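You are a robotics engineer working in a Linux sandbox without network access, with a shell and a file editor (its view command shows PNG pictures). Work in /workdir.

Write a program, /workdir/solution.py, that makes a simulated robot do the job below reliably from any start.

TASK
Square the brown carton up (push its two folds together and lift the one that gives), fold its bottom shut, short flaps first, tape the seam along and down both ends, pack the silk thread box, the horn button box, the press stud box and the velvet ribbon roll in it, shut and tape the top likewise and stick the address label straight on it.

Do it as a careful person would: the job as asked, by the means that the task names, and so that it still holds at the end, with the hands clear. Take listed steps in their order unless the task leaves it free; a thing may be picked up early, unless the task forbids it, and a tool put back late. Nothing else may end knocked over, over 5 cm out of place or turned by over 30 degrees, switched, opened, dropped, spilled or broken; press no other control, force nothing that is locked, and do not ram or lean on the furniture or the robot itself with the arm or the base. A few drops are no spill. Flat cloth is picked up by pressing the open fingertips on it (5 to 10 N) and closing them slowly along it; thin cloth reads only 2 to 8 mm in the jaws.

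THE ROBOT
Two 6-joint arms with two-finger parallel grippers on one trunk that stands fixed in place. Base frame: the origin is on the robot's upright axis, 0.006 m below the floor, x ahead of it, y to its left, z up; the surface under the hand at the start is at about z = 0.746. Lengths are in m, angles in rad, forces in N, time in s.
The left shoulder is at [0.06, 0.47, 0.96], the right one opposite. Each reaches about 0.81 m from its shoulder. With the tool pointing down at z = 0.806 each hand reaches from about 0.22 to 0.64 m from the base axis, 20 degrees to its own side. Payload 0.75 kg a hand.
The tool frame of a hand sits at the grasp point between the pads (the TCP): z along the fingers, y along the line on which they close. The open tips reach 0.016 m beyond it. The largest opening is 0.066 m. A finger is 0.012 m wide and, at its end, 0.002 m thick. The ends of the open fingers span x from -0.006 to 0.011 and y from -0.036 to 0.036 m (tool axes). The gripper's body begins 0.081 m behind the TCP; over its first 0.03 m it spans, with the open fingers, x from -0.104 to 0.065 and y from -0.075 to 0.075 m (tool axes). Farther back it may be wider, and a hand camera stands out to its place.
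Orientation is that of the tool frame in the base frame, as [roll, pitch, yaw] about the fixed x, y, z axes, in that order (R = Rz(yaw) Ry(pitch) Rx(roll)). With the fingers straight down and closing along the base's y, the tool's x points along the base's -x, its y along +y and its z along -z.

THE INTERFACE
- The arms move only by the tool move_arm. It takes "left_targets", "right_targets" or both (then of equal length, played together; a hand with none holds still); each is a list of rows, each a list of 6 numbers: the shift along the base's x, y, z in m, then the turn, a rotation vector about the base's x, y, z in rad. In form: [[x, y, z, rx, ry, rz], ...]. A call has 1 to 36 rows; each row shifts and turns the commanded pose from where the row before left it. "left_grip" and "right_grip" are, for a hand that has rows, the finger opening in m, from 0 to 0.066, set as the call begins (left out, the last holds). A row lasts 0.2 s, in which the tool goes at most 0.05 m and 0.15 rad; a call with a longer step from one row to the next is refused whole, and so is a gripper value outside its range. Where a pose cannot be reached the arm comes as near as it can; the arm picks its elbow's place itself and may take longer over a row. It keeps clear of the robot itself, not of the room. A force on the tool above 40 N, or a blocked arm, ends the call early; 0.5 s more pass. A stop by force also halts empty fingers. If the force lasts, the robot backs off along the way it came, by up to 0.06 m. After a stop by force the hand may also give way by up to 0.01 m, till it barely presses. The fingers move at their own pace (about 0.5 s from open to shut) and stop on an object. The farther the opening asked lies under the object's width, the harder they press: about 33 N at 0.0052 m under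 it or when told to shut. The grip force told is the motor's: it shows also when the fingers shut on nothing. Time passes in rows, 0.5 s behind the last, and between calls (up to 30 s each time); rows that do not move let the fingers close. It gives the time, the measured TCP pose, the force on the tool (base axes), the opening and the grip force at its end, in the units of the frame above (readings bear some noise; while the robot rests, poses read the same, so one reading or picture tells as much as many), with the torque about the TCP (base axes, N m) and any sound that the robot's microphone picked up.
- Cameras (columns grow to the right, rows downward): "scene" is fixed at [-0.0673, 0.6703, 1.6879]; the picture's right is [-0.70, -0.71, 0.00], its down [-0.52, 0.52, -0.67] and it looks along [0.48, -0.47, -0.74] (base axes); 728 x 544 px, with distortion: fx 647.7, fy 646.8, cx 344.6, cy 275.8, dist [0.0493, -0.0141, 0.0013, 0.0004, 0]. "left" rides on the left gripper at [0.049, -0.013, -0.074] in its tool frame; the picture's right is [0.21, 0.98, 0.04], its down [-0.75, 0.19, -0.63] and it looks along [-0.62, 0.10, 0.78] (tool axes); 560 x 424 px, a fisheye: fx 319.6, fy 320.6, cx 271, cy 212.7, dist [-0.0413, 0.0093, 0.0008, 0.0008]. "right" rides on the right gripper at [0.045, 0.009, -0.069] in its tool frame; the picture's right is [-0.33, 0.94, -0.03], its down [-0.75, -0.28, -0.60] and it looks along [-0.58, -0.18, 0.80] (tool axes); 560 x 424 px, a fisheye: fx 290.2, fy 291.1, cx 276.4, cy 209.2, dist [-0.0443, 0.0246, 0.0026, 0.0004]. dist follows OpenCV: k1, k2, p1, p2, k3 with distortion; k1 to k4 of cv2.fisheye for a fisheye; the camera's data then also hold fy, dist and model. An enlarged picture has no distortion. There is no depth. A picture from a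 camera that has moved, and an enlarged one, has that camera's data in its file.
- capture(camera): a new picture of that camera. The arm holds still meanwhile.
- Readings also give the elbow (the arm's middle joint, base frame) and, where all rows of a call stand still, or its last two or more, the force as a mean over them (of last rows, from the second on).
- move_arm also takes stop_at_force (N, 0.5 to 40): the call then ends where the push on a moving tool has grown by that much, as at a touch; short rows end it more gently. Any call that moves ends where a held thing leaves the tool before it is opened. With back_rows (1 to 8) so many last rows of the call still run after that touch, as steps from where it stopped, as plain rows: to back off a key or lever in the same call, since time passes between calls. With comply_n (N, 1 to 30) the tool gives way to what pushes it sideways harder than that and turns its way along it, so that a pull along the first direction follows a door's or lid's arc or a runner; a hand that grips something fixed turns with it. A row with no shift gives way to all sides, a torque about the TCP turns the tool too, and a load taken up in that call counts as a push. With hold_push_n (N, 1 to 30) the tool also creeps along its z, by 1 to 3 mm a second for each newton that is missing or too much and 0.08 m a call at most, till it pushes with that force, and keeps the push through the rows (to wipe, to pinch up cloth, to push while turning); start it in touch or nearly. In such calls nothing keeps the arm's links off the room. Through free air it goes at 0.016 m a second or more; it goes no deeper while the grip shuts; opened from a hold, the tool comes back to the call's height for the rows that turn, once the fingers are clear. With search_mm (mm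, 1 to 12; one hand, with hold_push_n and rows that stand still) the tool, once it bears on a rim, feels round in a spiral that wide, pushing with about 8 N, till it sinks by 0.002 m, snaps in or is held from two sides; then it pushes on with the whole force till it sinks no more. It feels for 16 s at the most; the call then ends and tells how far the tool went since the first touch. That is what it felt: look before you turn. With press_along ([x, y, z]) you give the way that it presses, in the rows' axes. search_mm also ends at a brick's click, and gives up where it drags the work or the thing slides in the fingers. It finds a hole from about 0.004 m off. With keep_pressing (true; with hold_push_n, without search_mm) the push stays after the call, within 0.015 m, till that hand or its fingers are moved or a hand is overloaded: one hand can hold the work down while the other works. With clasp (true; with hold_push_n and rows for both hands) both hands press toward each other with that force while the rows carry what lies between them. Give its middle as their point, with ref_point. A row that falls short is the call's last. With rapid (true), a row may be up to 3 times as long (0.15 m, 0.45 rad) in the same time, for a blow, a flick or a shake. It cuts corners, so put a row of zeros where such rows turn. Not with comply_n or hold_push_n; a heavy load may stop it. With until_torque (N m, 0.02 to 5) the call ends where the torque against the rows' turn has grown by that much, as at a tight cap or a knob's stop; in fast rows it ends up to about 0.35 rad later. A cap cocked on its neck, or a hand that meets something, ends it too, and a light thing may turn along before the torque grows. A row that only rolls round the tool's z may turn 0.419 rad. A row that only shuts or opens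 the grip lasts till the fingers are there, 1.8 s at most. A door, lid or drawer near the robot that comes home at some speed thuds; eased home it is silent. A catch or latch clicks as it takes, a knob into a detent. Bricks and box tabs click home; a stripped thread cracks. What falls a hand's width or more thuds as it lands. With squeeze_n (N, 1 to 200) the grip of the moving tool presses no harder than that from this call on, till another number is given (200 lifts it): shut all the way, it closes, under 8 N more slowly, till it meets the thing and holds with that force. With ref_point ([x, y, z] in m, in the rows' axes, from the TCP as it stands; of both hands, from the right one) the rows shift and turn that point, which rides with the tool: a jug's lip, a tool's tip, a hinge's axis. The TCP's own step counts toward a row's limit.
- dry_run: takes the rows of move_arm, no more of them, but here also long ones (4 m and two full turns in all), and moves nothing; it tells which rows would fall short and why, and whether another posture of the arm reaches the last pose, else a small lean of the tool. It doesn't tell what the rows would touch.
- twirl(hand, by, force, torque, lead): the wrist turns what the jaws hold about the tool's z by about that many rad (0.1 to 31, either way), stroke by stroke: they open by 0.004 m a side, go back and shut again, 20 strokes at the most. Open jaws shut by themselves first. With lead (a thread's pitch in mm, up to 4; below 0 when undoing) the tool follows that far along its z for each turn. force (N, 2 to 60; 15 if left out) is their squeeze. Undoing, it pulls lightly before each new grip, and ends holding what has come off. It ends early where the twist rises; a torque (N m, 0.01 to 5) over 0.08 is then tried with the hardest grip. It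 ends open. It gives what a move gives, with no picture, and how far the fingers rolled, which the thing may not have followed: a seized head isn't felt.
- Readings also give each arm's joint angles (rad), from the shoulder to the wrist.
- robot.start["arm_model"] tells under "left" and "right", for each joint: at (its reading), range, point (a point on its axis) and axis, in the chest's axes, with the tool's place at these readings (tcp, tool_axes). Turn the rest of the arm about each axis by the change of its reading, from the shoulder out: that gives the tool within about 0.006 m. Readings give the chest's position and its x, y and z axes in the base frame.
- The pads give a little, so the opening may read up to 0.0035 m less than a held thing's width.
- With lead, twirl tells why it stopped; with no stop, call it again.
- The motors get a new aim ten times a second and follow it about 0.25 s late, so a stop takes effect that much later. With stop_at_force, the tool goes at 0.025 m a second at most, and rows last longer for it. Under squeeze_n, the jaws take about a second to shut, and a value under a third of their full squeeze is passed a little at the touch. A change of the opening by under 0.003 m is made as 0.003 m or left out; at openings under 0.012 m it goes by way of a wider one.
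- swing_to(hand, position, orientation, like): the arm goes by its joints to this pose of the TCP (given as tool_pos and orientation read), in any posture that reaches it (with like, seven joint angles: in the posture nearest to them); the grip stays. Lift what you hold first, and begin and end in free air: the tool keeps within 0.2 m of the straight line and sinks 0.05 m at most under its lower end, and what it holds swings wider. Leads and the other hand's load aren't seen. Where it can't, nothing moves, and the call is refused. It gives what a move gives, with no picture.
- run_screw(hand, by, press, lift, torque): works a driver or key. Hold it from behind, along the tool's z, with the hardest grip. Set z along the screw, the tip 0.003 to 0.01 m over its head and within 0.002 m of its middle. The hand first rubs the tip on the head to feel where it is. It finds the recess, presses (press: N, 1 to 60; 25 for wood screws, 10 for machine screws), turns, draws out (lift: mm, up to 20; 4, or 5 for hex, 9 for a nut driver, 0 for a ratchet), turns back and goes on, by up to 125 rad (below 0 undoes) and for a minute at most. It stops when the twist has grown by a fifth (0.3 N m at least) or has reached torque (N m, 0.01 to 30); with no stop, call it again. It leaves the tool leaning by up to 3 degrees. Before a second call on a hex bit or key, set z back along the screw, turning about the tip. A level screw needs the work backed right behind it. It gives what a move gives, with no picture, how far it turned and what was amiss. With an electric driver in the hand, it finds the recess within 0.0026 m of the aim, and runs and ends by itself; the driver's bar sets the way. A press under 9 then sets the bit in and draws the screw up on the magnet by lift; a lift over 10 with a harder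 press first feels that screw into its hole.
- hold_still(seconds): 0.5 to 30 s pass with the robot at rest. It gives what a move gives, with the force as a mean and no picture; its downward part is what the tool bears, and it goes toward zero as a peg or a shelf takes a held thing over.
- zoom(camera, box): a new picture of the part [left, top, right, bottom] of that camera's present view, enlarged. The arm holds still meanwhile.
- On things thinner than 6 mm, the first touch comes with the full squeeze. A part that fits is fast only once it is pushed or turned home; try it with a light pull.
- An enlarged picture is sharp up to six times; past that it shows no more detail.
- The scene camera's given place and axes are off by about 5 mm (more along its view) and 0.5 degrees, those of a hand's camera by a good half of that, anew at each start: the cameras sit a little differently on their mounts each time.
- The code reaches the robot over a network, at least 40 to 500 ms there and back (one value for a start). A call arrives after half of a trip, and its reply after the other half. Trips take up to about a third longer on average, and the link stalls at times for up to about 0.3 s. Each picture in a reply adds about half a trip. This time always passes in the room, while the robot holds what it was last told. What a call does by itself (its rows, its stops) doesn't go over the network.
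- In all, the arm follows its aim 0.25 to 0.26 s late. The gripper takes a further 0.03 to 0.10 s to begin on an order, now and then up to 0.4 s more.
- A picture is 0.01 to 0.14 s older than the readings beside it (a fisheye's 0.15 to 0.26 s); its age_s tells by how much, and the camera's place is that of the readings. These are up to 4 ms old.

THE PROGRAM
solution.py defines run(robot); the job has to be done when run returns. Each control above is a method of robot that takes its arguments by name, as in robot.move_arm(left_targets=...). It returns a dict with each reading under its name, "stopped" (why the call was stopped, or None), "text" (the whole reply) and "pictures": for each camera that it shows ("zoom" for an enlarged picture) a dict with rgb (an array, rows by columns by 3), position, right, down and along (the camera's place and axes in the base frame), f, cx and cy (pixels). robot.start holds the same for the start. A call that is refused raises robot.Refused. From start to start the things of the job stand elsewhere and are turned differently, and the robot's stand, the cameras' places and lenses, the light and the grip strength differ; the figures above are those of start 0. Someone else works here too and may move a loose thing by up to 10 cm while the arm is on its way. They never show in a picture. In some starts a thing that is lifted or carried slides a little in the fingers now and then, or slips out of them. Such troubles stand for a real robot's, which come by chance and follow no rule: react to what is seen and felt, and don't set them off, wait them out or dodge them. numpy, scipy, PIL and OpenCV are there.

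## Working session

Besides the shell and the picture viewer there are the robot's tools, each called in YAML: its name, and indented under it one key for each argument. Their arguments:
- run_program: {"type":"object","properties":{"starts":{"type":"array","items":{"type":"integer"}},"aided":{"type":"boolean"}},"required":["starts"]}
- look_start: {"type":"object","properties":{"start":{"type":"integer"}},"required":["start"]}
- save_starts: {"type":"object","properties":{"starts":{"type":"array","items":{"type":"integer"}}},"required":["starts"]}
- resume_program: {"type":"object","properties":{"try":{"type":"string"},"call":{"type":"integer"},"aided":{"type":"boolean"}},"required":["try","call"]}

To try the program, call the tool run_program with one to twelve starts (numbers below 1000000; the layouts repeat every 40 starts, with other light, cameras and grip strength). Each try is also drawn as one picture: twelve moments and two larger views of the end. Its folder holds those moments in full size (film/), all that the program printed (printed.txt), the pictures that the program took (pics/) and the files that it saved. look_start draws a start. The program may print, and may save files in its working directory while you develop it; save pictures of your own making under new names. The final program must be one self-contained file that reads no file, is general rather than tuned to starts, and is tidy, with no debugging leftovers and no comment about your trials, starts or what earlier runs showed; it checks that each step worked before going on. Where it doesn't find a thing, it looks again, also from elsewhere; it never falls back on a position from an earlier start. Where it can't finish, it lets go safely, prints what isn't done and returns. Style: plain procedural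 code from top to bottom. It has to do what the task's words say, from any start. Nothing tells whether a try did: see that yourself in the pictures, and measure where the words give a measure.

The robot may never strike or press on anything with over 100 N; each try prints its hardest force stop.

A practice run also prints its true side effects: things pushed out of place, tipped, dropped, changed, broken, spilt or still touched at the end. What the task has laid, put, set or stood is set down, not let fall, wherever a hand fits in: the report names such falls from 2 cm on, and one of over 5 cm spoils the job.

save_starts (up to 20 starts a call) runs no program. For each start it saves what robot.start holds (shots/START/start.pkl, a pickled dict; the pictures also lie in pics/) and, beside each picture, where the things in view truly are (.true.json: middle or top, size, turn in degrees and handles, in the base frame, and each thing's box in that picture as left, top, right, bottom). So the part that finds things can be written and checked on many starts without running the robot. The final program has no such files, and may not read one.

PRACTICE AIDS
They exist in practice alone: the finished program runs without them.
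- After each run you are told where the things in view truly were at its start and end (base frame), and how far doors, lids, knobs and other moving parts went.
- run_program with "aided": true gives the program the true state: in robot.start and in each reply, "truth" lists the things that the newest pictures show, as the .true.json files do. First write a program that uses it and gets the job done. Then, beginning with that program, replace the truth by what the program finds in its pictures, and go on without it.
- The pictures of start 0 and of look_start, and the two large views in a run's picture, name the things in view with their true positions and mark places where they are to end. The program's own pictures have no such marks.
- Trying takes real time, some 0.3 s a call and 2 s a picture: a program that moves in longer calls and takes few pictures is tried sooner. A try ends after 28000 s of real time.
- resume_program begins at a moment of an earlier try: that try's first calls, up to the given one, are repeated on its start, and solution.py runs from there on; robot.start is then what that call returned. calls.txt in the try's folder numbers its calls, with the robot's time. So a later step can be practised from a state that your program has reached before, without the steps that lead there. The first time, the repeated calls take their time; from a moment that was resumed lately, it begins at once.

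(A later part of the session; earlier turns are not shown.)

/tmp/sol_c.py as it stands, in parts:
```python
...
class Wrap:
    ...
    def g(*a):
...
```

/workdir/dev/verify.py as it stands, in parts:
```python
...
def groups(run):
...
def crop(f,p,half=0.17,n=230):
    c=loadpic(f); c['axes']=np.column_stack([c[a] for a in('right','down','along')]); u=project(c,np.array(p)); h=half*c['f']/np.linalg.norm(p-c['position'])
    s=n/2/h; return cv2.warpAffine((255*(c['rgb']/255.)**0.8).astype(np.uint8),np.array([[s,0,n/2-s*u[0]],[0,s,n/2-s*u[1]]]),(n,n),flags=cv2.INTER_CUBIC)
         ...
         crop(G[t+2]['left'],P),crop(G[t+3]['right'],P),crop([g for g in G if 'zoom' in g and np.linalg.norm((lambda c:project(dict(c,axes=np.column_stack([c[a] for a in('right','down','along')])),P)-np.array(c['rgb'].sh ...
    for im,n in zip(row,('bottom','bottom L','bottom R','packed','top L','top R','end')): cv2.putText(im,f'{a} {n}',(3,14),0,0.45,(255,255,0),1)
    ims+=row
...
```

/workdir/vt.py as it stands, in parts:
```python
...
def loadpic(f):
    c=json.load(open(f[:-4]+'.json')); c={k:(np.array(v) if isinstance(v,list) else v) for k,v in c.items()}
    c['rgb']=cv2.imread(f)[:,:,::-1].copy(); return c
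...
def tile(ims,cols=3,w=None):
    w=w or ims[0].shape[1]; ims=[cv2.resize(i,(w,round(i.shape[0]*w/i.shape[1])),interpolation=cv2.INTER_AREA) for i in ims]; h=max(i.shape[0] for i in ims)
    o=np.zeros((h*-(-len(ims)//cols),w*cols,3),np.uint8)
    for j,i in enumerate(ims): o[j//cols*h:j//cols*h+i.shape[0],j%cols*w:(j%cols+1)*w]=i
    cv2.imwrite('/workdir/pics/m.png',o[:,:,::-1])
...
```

View /workdir/pics/m1.png

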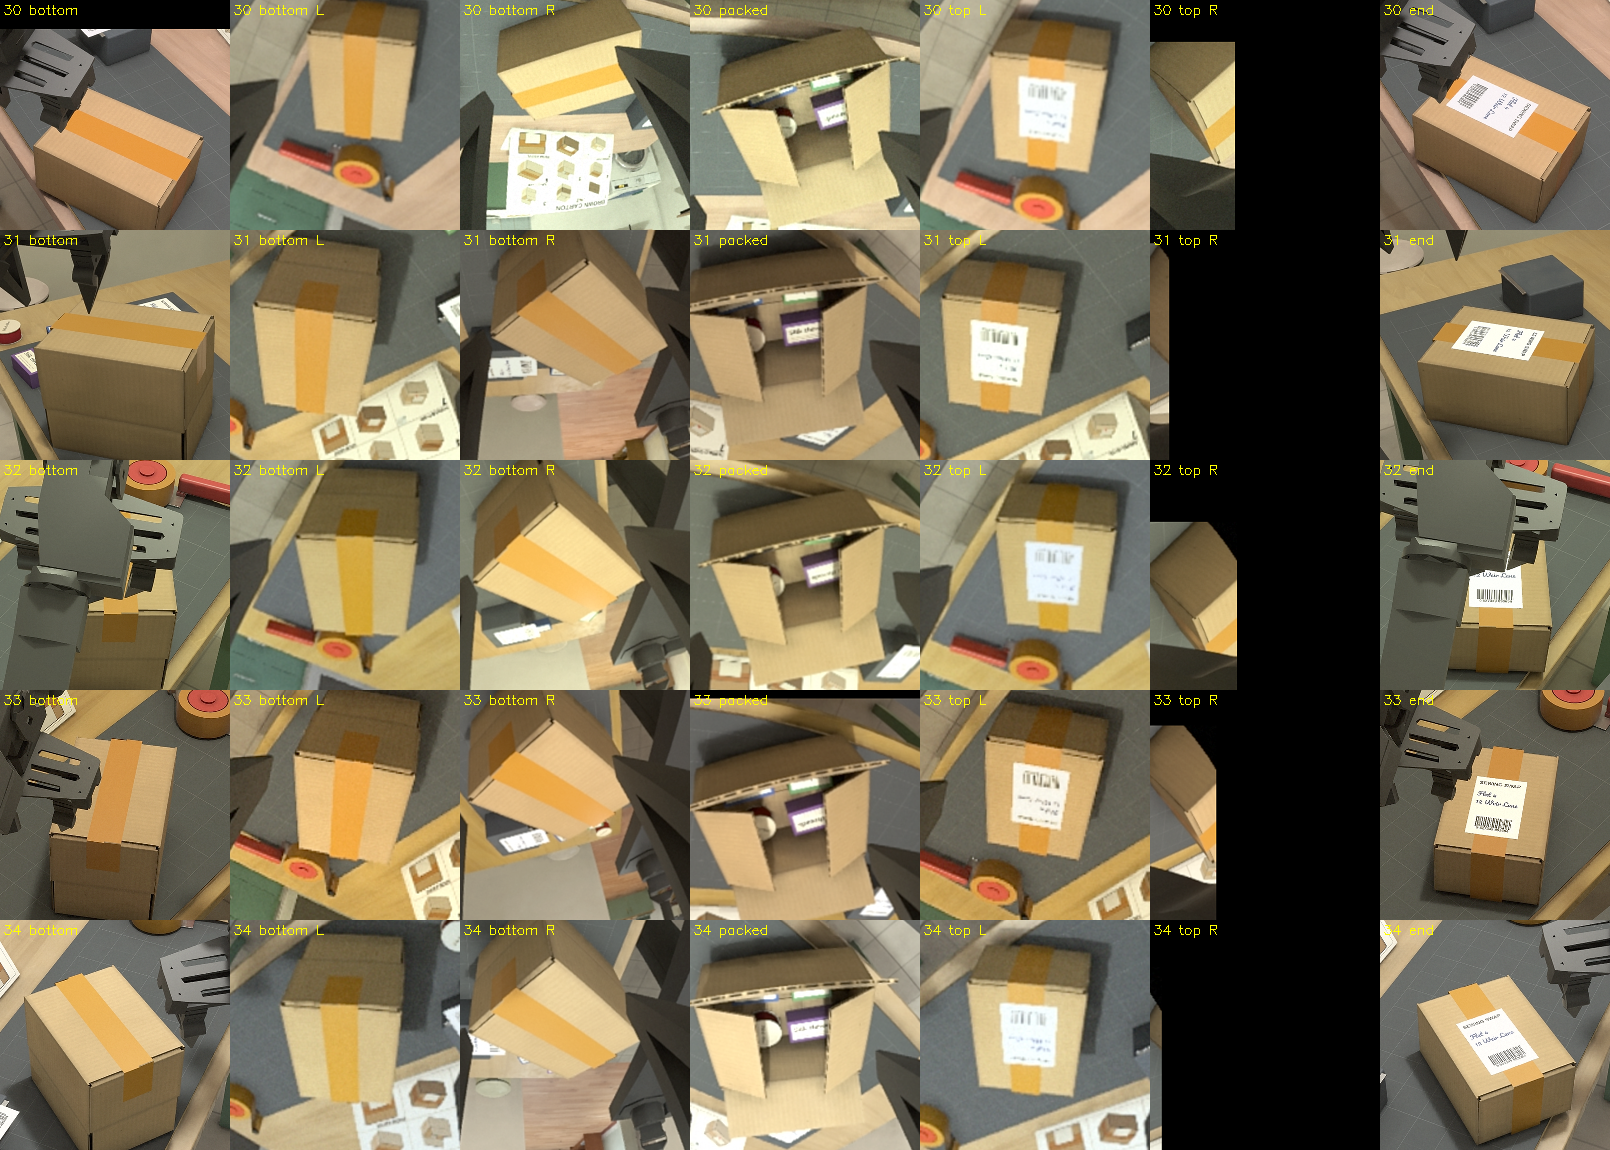

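View /workdir/pics/m2.png

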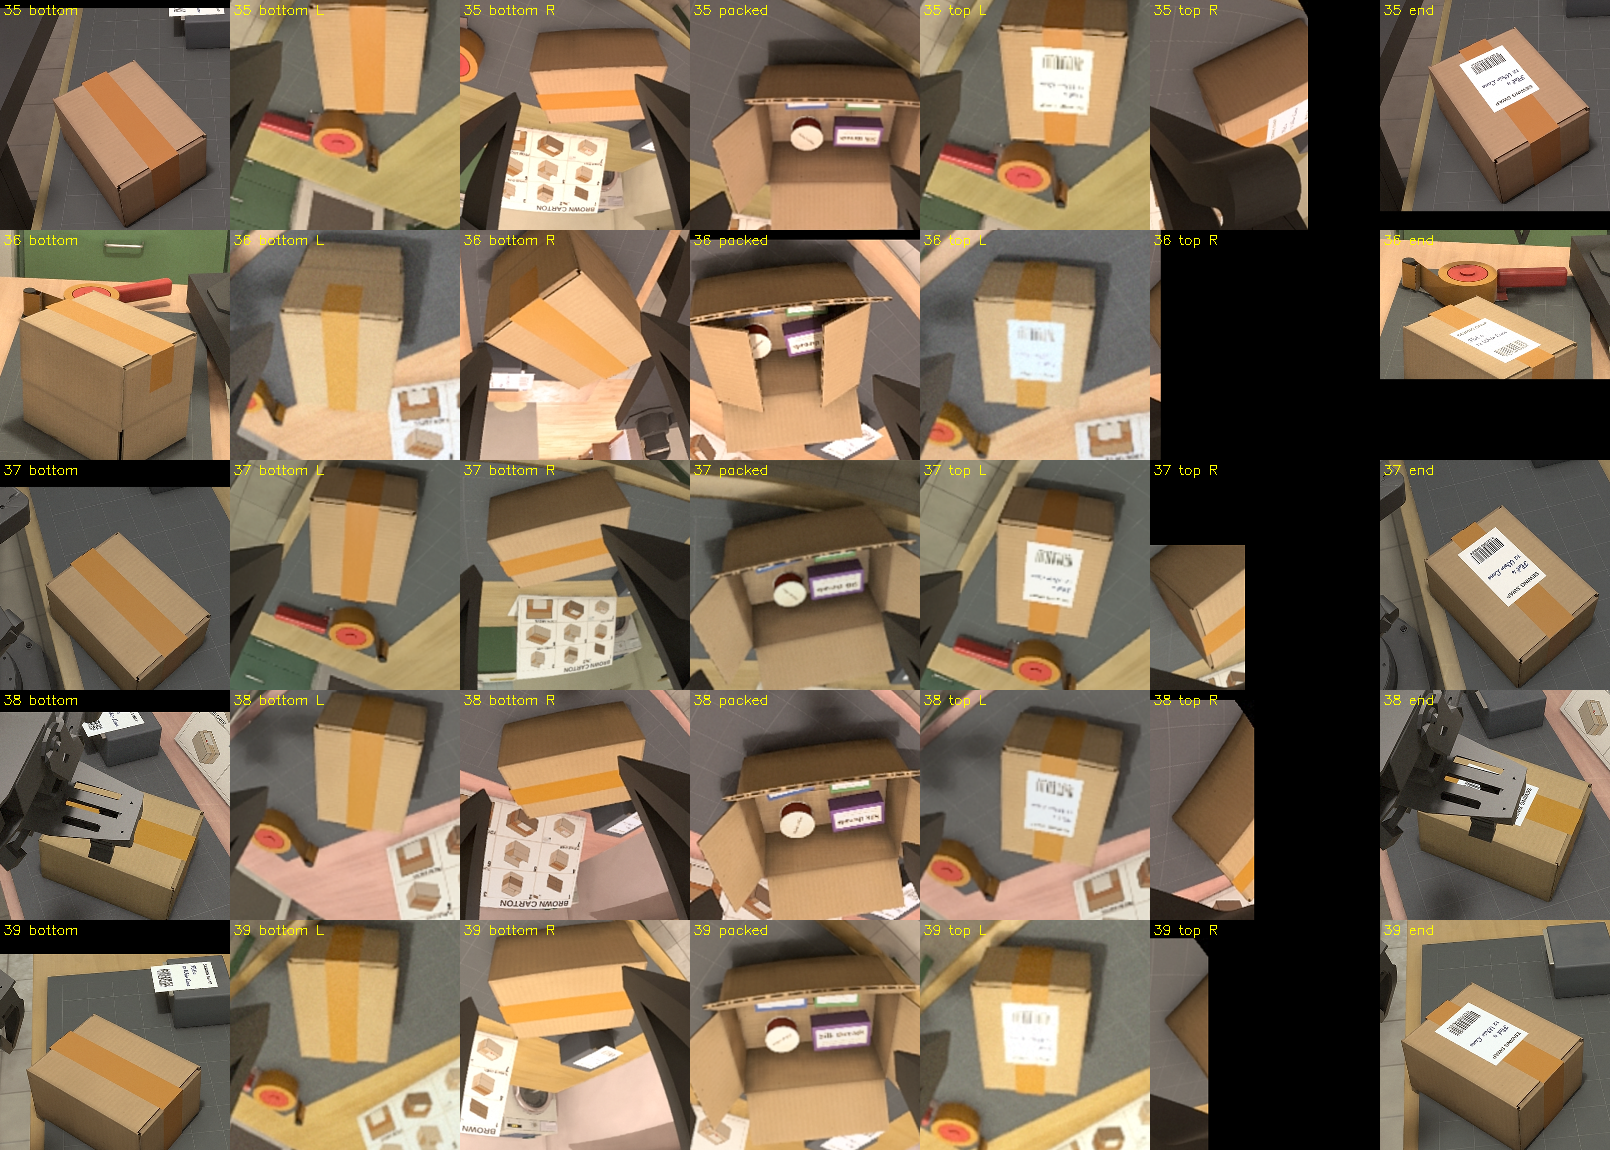

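```bash
cd /workdir && python3 - <<'EOF'
import sys
src=open('dev/verify.py').read().split('ims=[]')[0]; exec(src)
ims=[]
for a in range(30,40):
    run=f'121_start{a}'; G=groups(run); P=np.array([0.4,-0.165,0.85])
    R=[i for i,g in enumerate(G) if g['last']>150 and 'zoom' in g and 'left' not in g]
    b=R[0]+1; t=[i for i in R if G[i]['last']>550][0]+1; Q=P+Y*0.05*(a==35)
    row=[crop(G[b+2]['left'],P+Z*.06,n=200),crop(G[b+3]['right'],P+Z*.06,0.2,200),crop(G[t-5]['left'],Q-Z*.04,0.15,200) if a==36 else crop(G[t-6]['right'],Q-Z*.04,0.15,200),crop(G[t+3]['right'],Q,0.19,200)]
    for im,n in zip(row,('bottom L','bottom R','packed','top R')): cv2.putText(im,f'{a} {n}',(3,14),0,0.45,(255,255,0),1)
    ims+=row
tile(ims,8)
EOF
cp pics/m.png pics/m1.png; for s in 32 38 39; do grep -vE "^[0-9]+ [0-9.]+ s (move_arm|hold_still|capture|zoom|swing_to)$" runs/121_start$s/calls.txt | head -3; echo "$s: $(awk '$1>85 && $1<640{c=substr($4,1,1); if(c=="h") printf " %s:h", $1; else printf "%s", c}' runs/121_start$s/calls.txt | sed 's/hccz/L/g')"; done
```

```text
32: msm 89:hcmm 93:L 97:L 101:L 105:Lm 110:L 114:L 118:L 122:Lmmm 129:Lmm 135:Lmmmmmmmm 147:hmmmmmm 154:L 158:Lmm 164:Lmmmmmmmmmm 178:Lmmmm 186:hmmmmm 192:Lmmmm 200:hmmmmm 206:Lmm 212:Lmmmm 220:hmmm 224:Lmsmmmmmm 236:hmmmm 241:hmmmmmmmmmmsmmmmmmmm 261:Lmm 267:Lmmmmmmmm 279:hczmmmmmmmmmmmmmmmmmmmmmmmmmmmmmmmmm 315:hczmmmmmmmm 326:Lm 331:Lm 336:Lm 341:Lmm 347:Lmmmmmmmmm 360:Lmmmmmmmmm 373:Lmsmmmmmmm 386:hmmmmmsmm 395:Lmmmm 403:hmmm 407:Lm 412:Lmm 418:Lmmmmmmmm 430:Lmmmmmm 440:Lmm 446:Lmmmmmmmmmmm 461:Lmmmmmm 471:Lmmmmmm 481:Lmm 487:Lmmmmmmmmmmmm 503:Lmmmmmm 513:hmm 516:hmsm 520:Lsmm 527:Lmmmmmmm 538:Lmmmmmm 548:Lmm 554:Lmmmmmmmmmmm 569:Lmmmmmmm 580:Lmmmmmmm 591:Lmmmm 599:hmmm 603:Lmsmmmmm 614:hmmmm 619:hmmmmmmmmmsmmmmm 635:Lm
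38:  86:hcmsm 91:hcmsmm 97:hcc 100:L 104:L 108:L 112:L 116:L 120:Lmm 126:Lmmmmmmm 137:hmmmmmmm 145:L 149:Lmm 155:Lmmmmmmmmmm 169:Lmmmmmm 179:hmmmmm 185:Lmmmm 193:hmmmmm 199:Lmm 205:Lmmmm 213:hmmm 217:Lmsmmmmmmm 230:hmmmm 235:hmmmmmmmmmmsmmmmmmm 254:Lm 259:hccmmmmmm 268:hccm 272:hccmmmmmmm 282:hczmmmmmmmmmmmmmmmmmmmmmmmmmmmmmm 315:hcmmmmmmmm 325:Lm 330:Lm 335:Lm 340:hccmm 345:Lmmmmmmmmmmm 360:Lmmmmmmmmm 373:Lmmmmmmm 384:hmmmmmm 391:Lmmmm 399:hmmm 403:Lm 408:Lmm 414:Lmmmmmmm 425:Lmmmmmmm 436:Lmm 442:Lmmmmmmmmmmmm 458:Lmmmmmmmm 470:Lmmmmmm 480:Lmm 486:Lmmmmmm 496:hm 498:hmmsm 503:Lmsm 510:Lmmmmmmmmmmm 525:Lmmmmmmmm 537:Lmmmmmm 547:Lmm 553:Lmmmmmmmmmmm 568:Lmmmmmmm 579:Lmmmmmmm 590:Lmmmm 598:hmmm 602:Lmsmmmmsmm 615:hmmsmmm 622:hmmmmmmmmmsmmmmm 638:hc
39: msm 89:hcmsmm 95:hcc 98:L 102:L 106:L 110:L 114:L 118:Lmm 124:Lmmmmmmmmmmmmmmm 143:Lmm 149:Lmmmmmmmmm 162:hmmmmmm 169:L 173:Lmm 179:Lmmmmmmmmmm 193:Lmmmmm 202:hmmmmm 208:Lmmmm 216:hmmmmm 222:Lmm 228:Lmmmm 236:hmmm 240:Lmsmmmmm 251:hmmmm 256:hmmmmmmmmmmsmmmmm 273:Lm 278:hccmmmmmm 287:hccm 291:hccmmmmmmmm 302:hczmmmmmmmmmmmmmmmmmmmmmmmmmmmmm 334:hcmmmmmmmm 344:Lm 349:Lm 354:hccmm 359:Lmmmmmmmmm 372:Lmmmmmmmmm 385:Lmsmmmmmmmm 399:hmmmmmsmm 408:Lmmmm 416:hmmm 420:Lm 425:Lmm 431:Lmmmmmmmmmmmm 447:Lmmmmmm 457:Lmmmmmm 467:Lmm 473:Lmmmmmmmmmmm 488:Lmmmmmm 498:Lmmmmmm 508:Lmmsm 516:Lmmmmmmsmm 529:hm 531:hmsmmmmmsm 541:Lmm 547:Lmmmmmm 557:Lmmmmmm 567:Lmm 573:Lmmmmmmmmmmm 588:Lmmmmmm 598:Lmmmmmmm 609:Lmmmm 617:hmmm 621:Lmsmmmmmm 633:hmmmm 638:hm
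```

View /workdir/pics/m1.png

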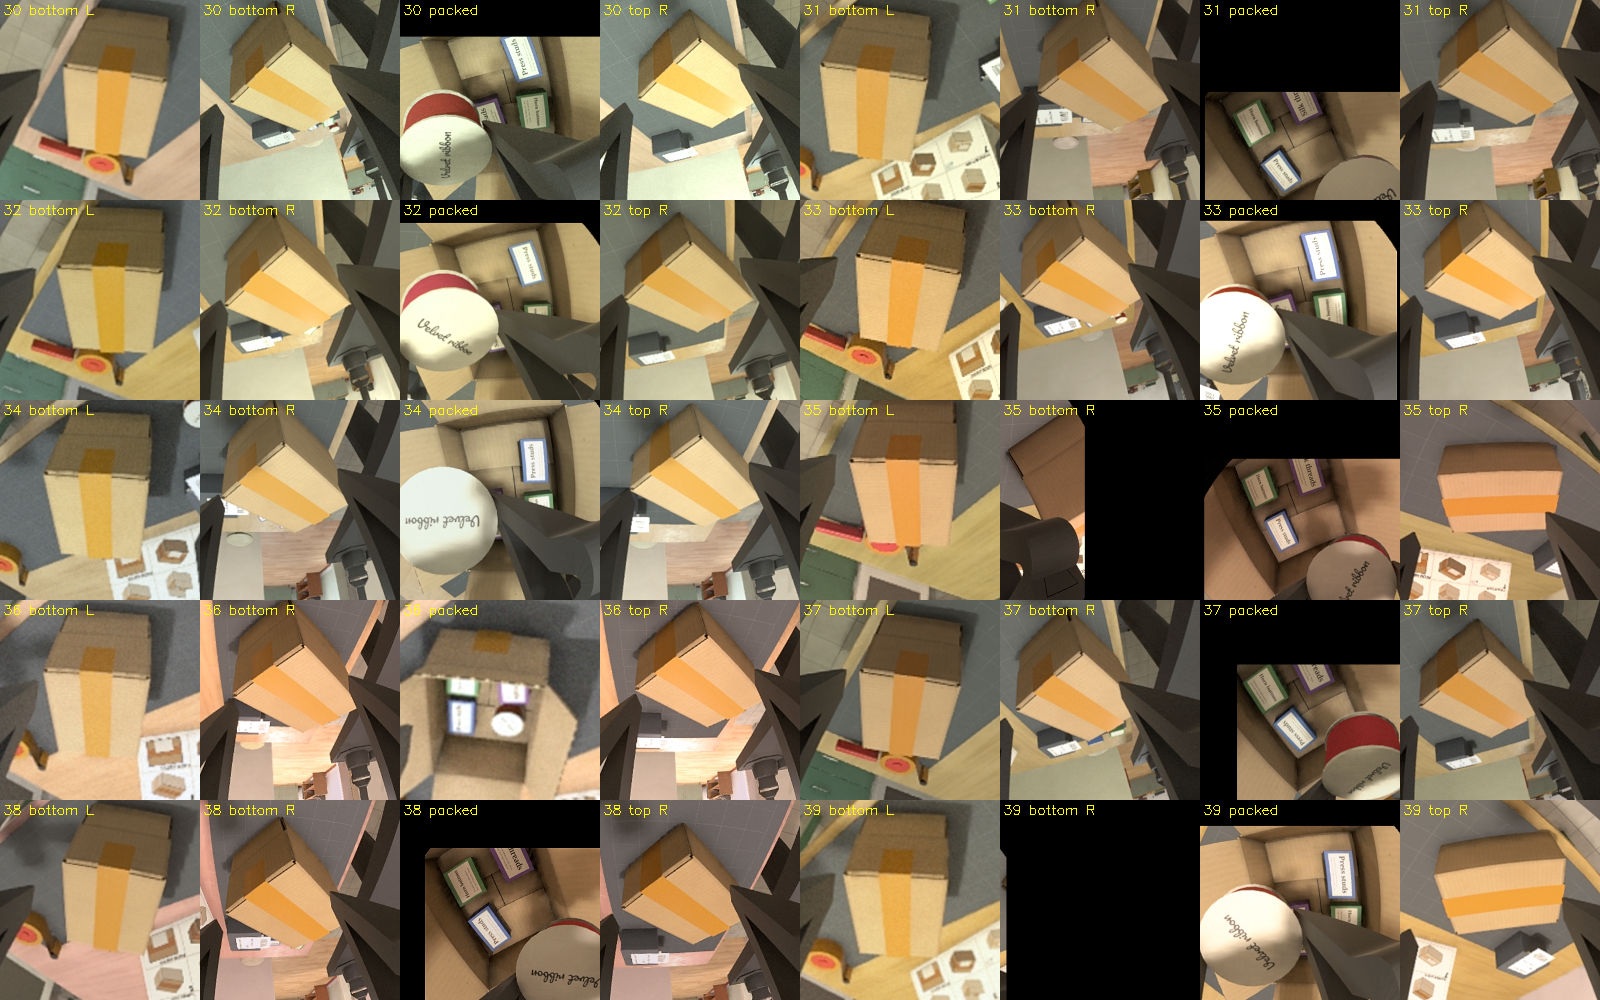

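```bash
cd /workdir && python3 - <<'EOF'
import sys
exec(open('dev/verify.py').read().split('ims=[]')[0])
ims=[]
def full(f,t):
    im=cv2.resize((255*(loadpic(f)['rgb']/255.)**0.8).astype(np.uint8),(380,286)); cv2.putText(im,t,(3,14),0,0.5,(255,255,0),1); return im
for a in (35,39):
    G=groups(f'121_start{a}'); b=[i for i,g in enumerate(G) if g['last']>150 and 'zoom' in g and 'left' not in g][0]+1
    ims.append(full(G[b+2]['zoom'],f'{a} bottom'))
for a,c,h in ((32,513,'right'),(38,496,'left'),(39,529,'left')):
    G=groups(f'121_start{a}'); i=max(i for i,g in enumerate(G) if g['last']<c)
    ims+=[full(G[i][h],f'{a} before slip'),full(G[i+2][h],f'{a} after slip')]
tile(ims,4)
EOF
md5sum solution.py runs/121_start39/solution.py; grep -nE "open\(|truth|pickle|imread|imwrite|start [0-9]|trial|debug|TODO" solution.py; grep -n "#" solution.py | grep -v -- "-----" | cut -c1-170
```

```text
f933092bf114117b3325908c615be41b  solution.py
f933092bf114117b3325908c615be41b  runs/121_start39/solution.py
79:# A pose is (place of the fingertips' middle, tool axes). BASE and ZERO hold where each arm truly stands
80:# and what its joint readings lack, as far as the cameras have shown.
291:# A block is (middle, axes, half sizes). S["room"] names lists of blocks; S["held"] has those in each hand.
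508:    # The wrist passes through straight by its bend alone; a swing does that more surely than rows.
518:# The standing carton has x across the seam, y along it and z up, from the middle of its walls.
519:# Its walls and upper flaps count round from +x; a flap's angle is 0 upright and 90 shut.
592:# S["errors"] has, for each camera, its shift and turn on its mount; for a hand's camera there follow
593:# its arm's joint offsets and the shift and turn of that arm's base.
673:# Edges are an array of short strokes, each a pair of points.
774:# These two have the dark board to their left. The flat carton is counted from the middle of its left fold.
808:# A shape gives a thing's edges and blocks from its x, y, z, turn and further values.
809:# A hue is a direction in the plane of red against green and blue against green.
2214:# Each step begins with a look, so that it can be tried again, and ends with a check.
```

View /workdir/pics/m.png

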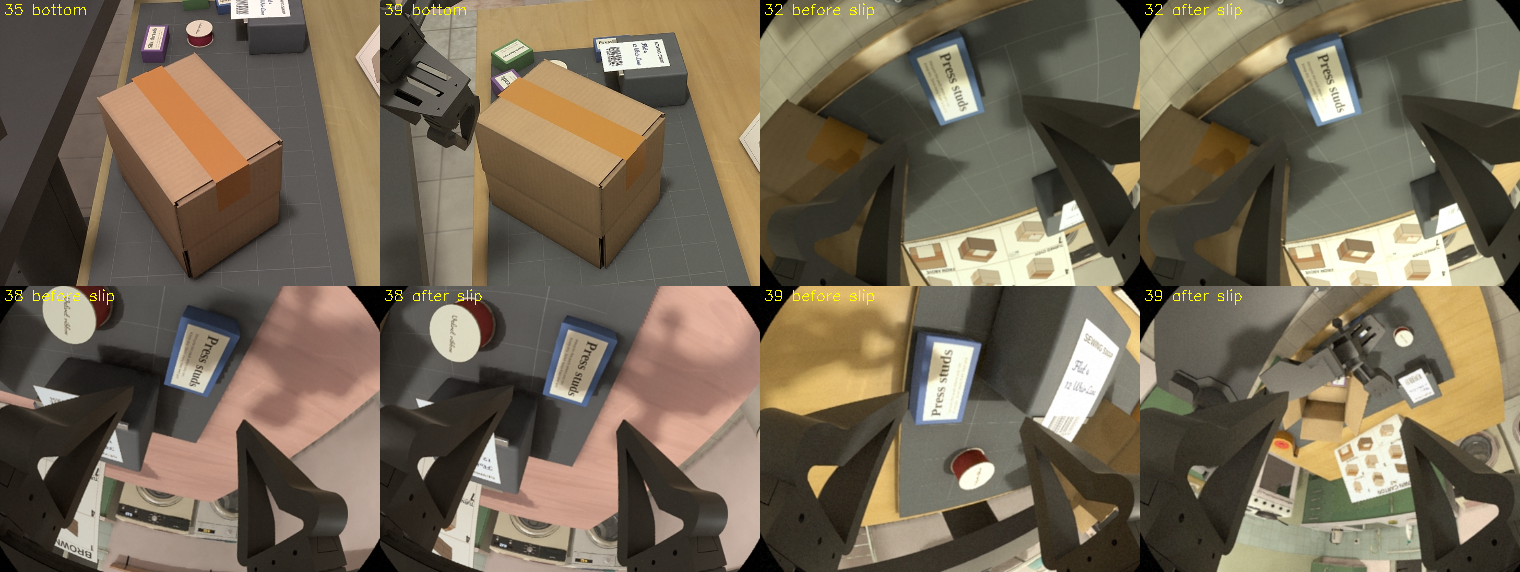

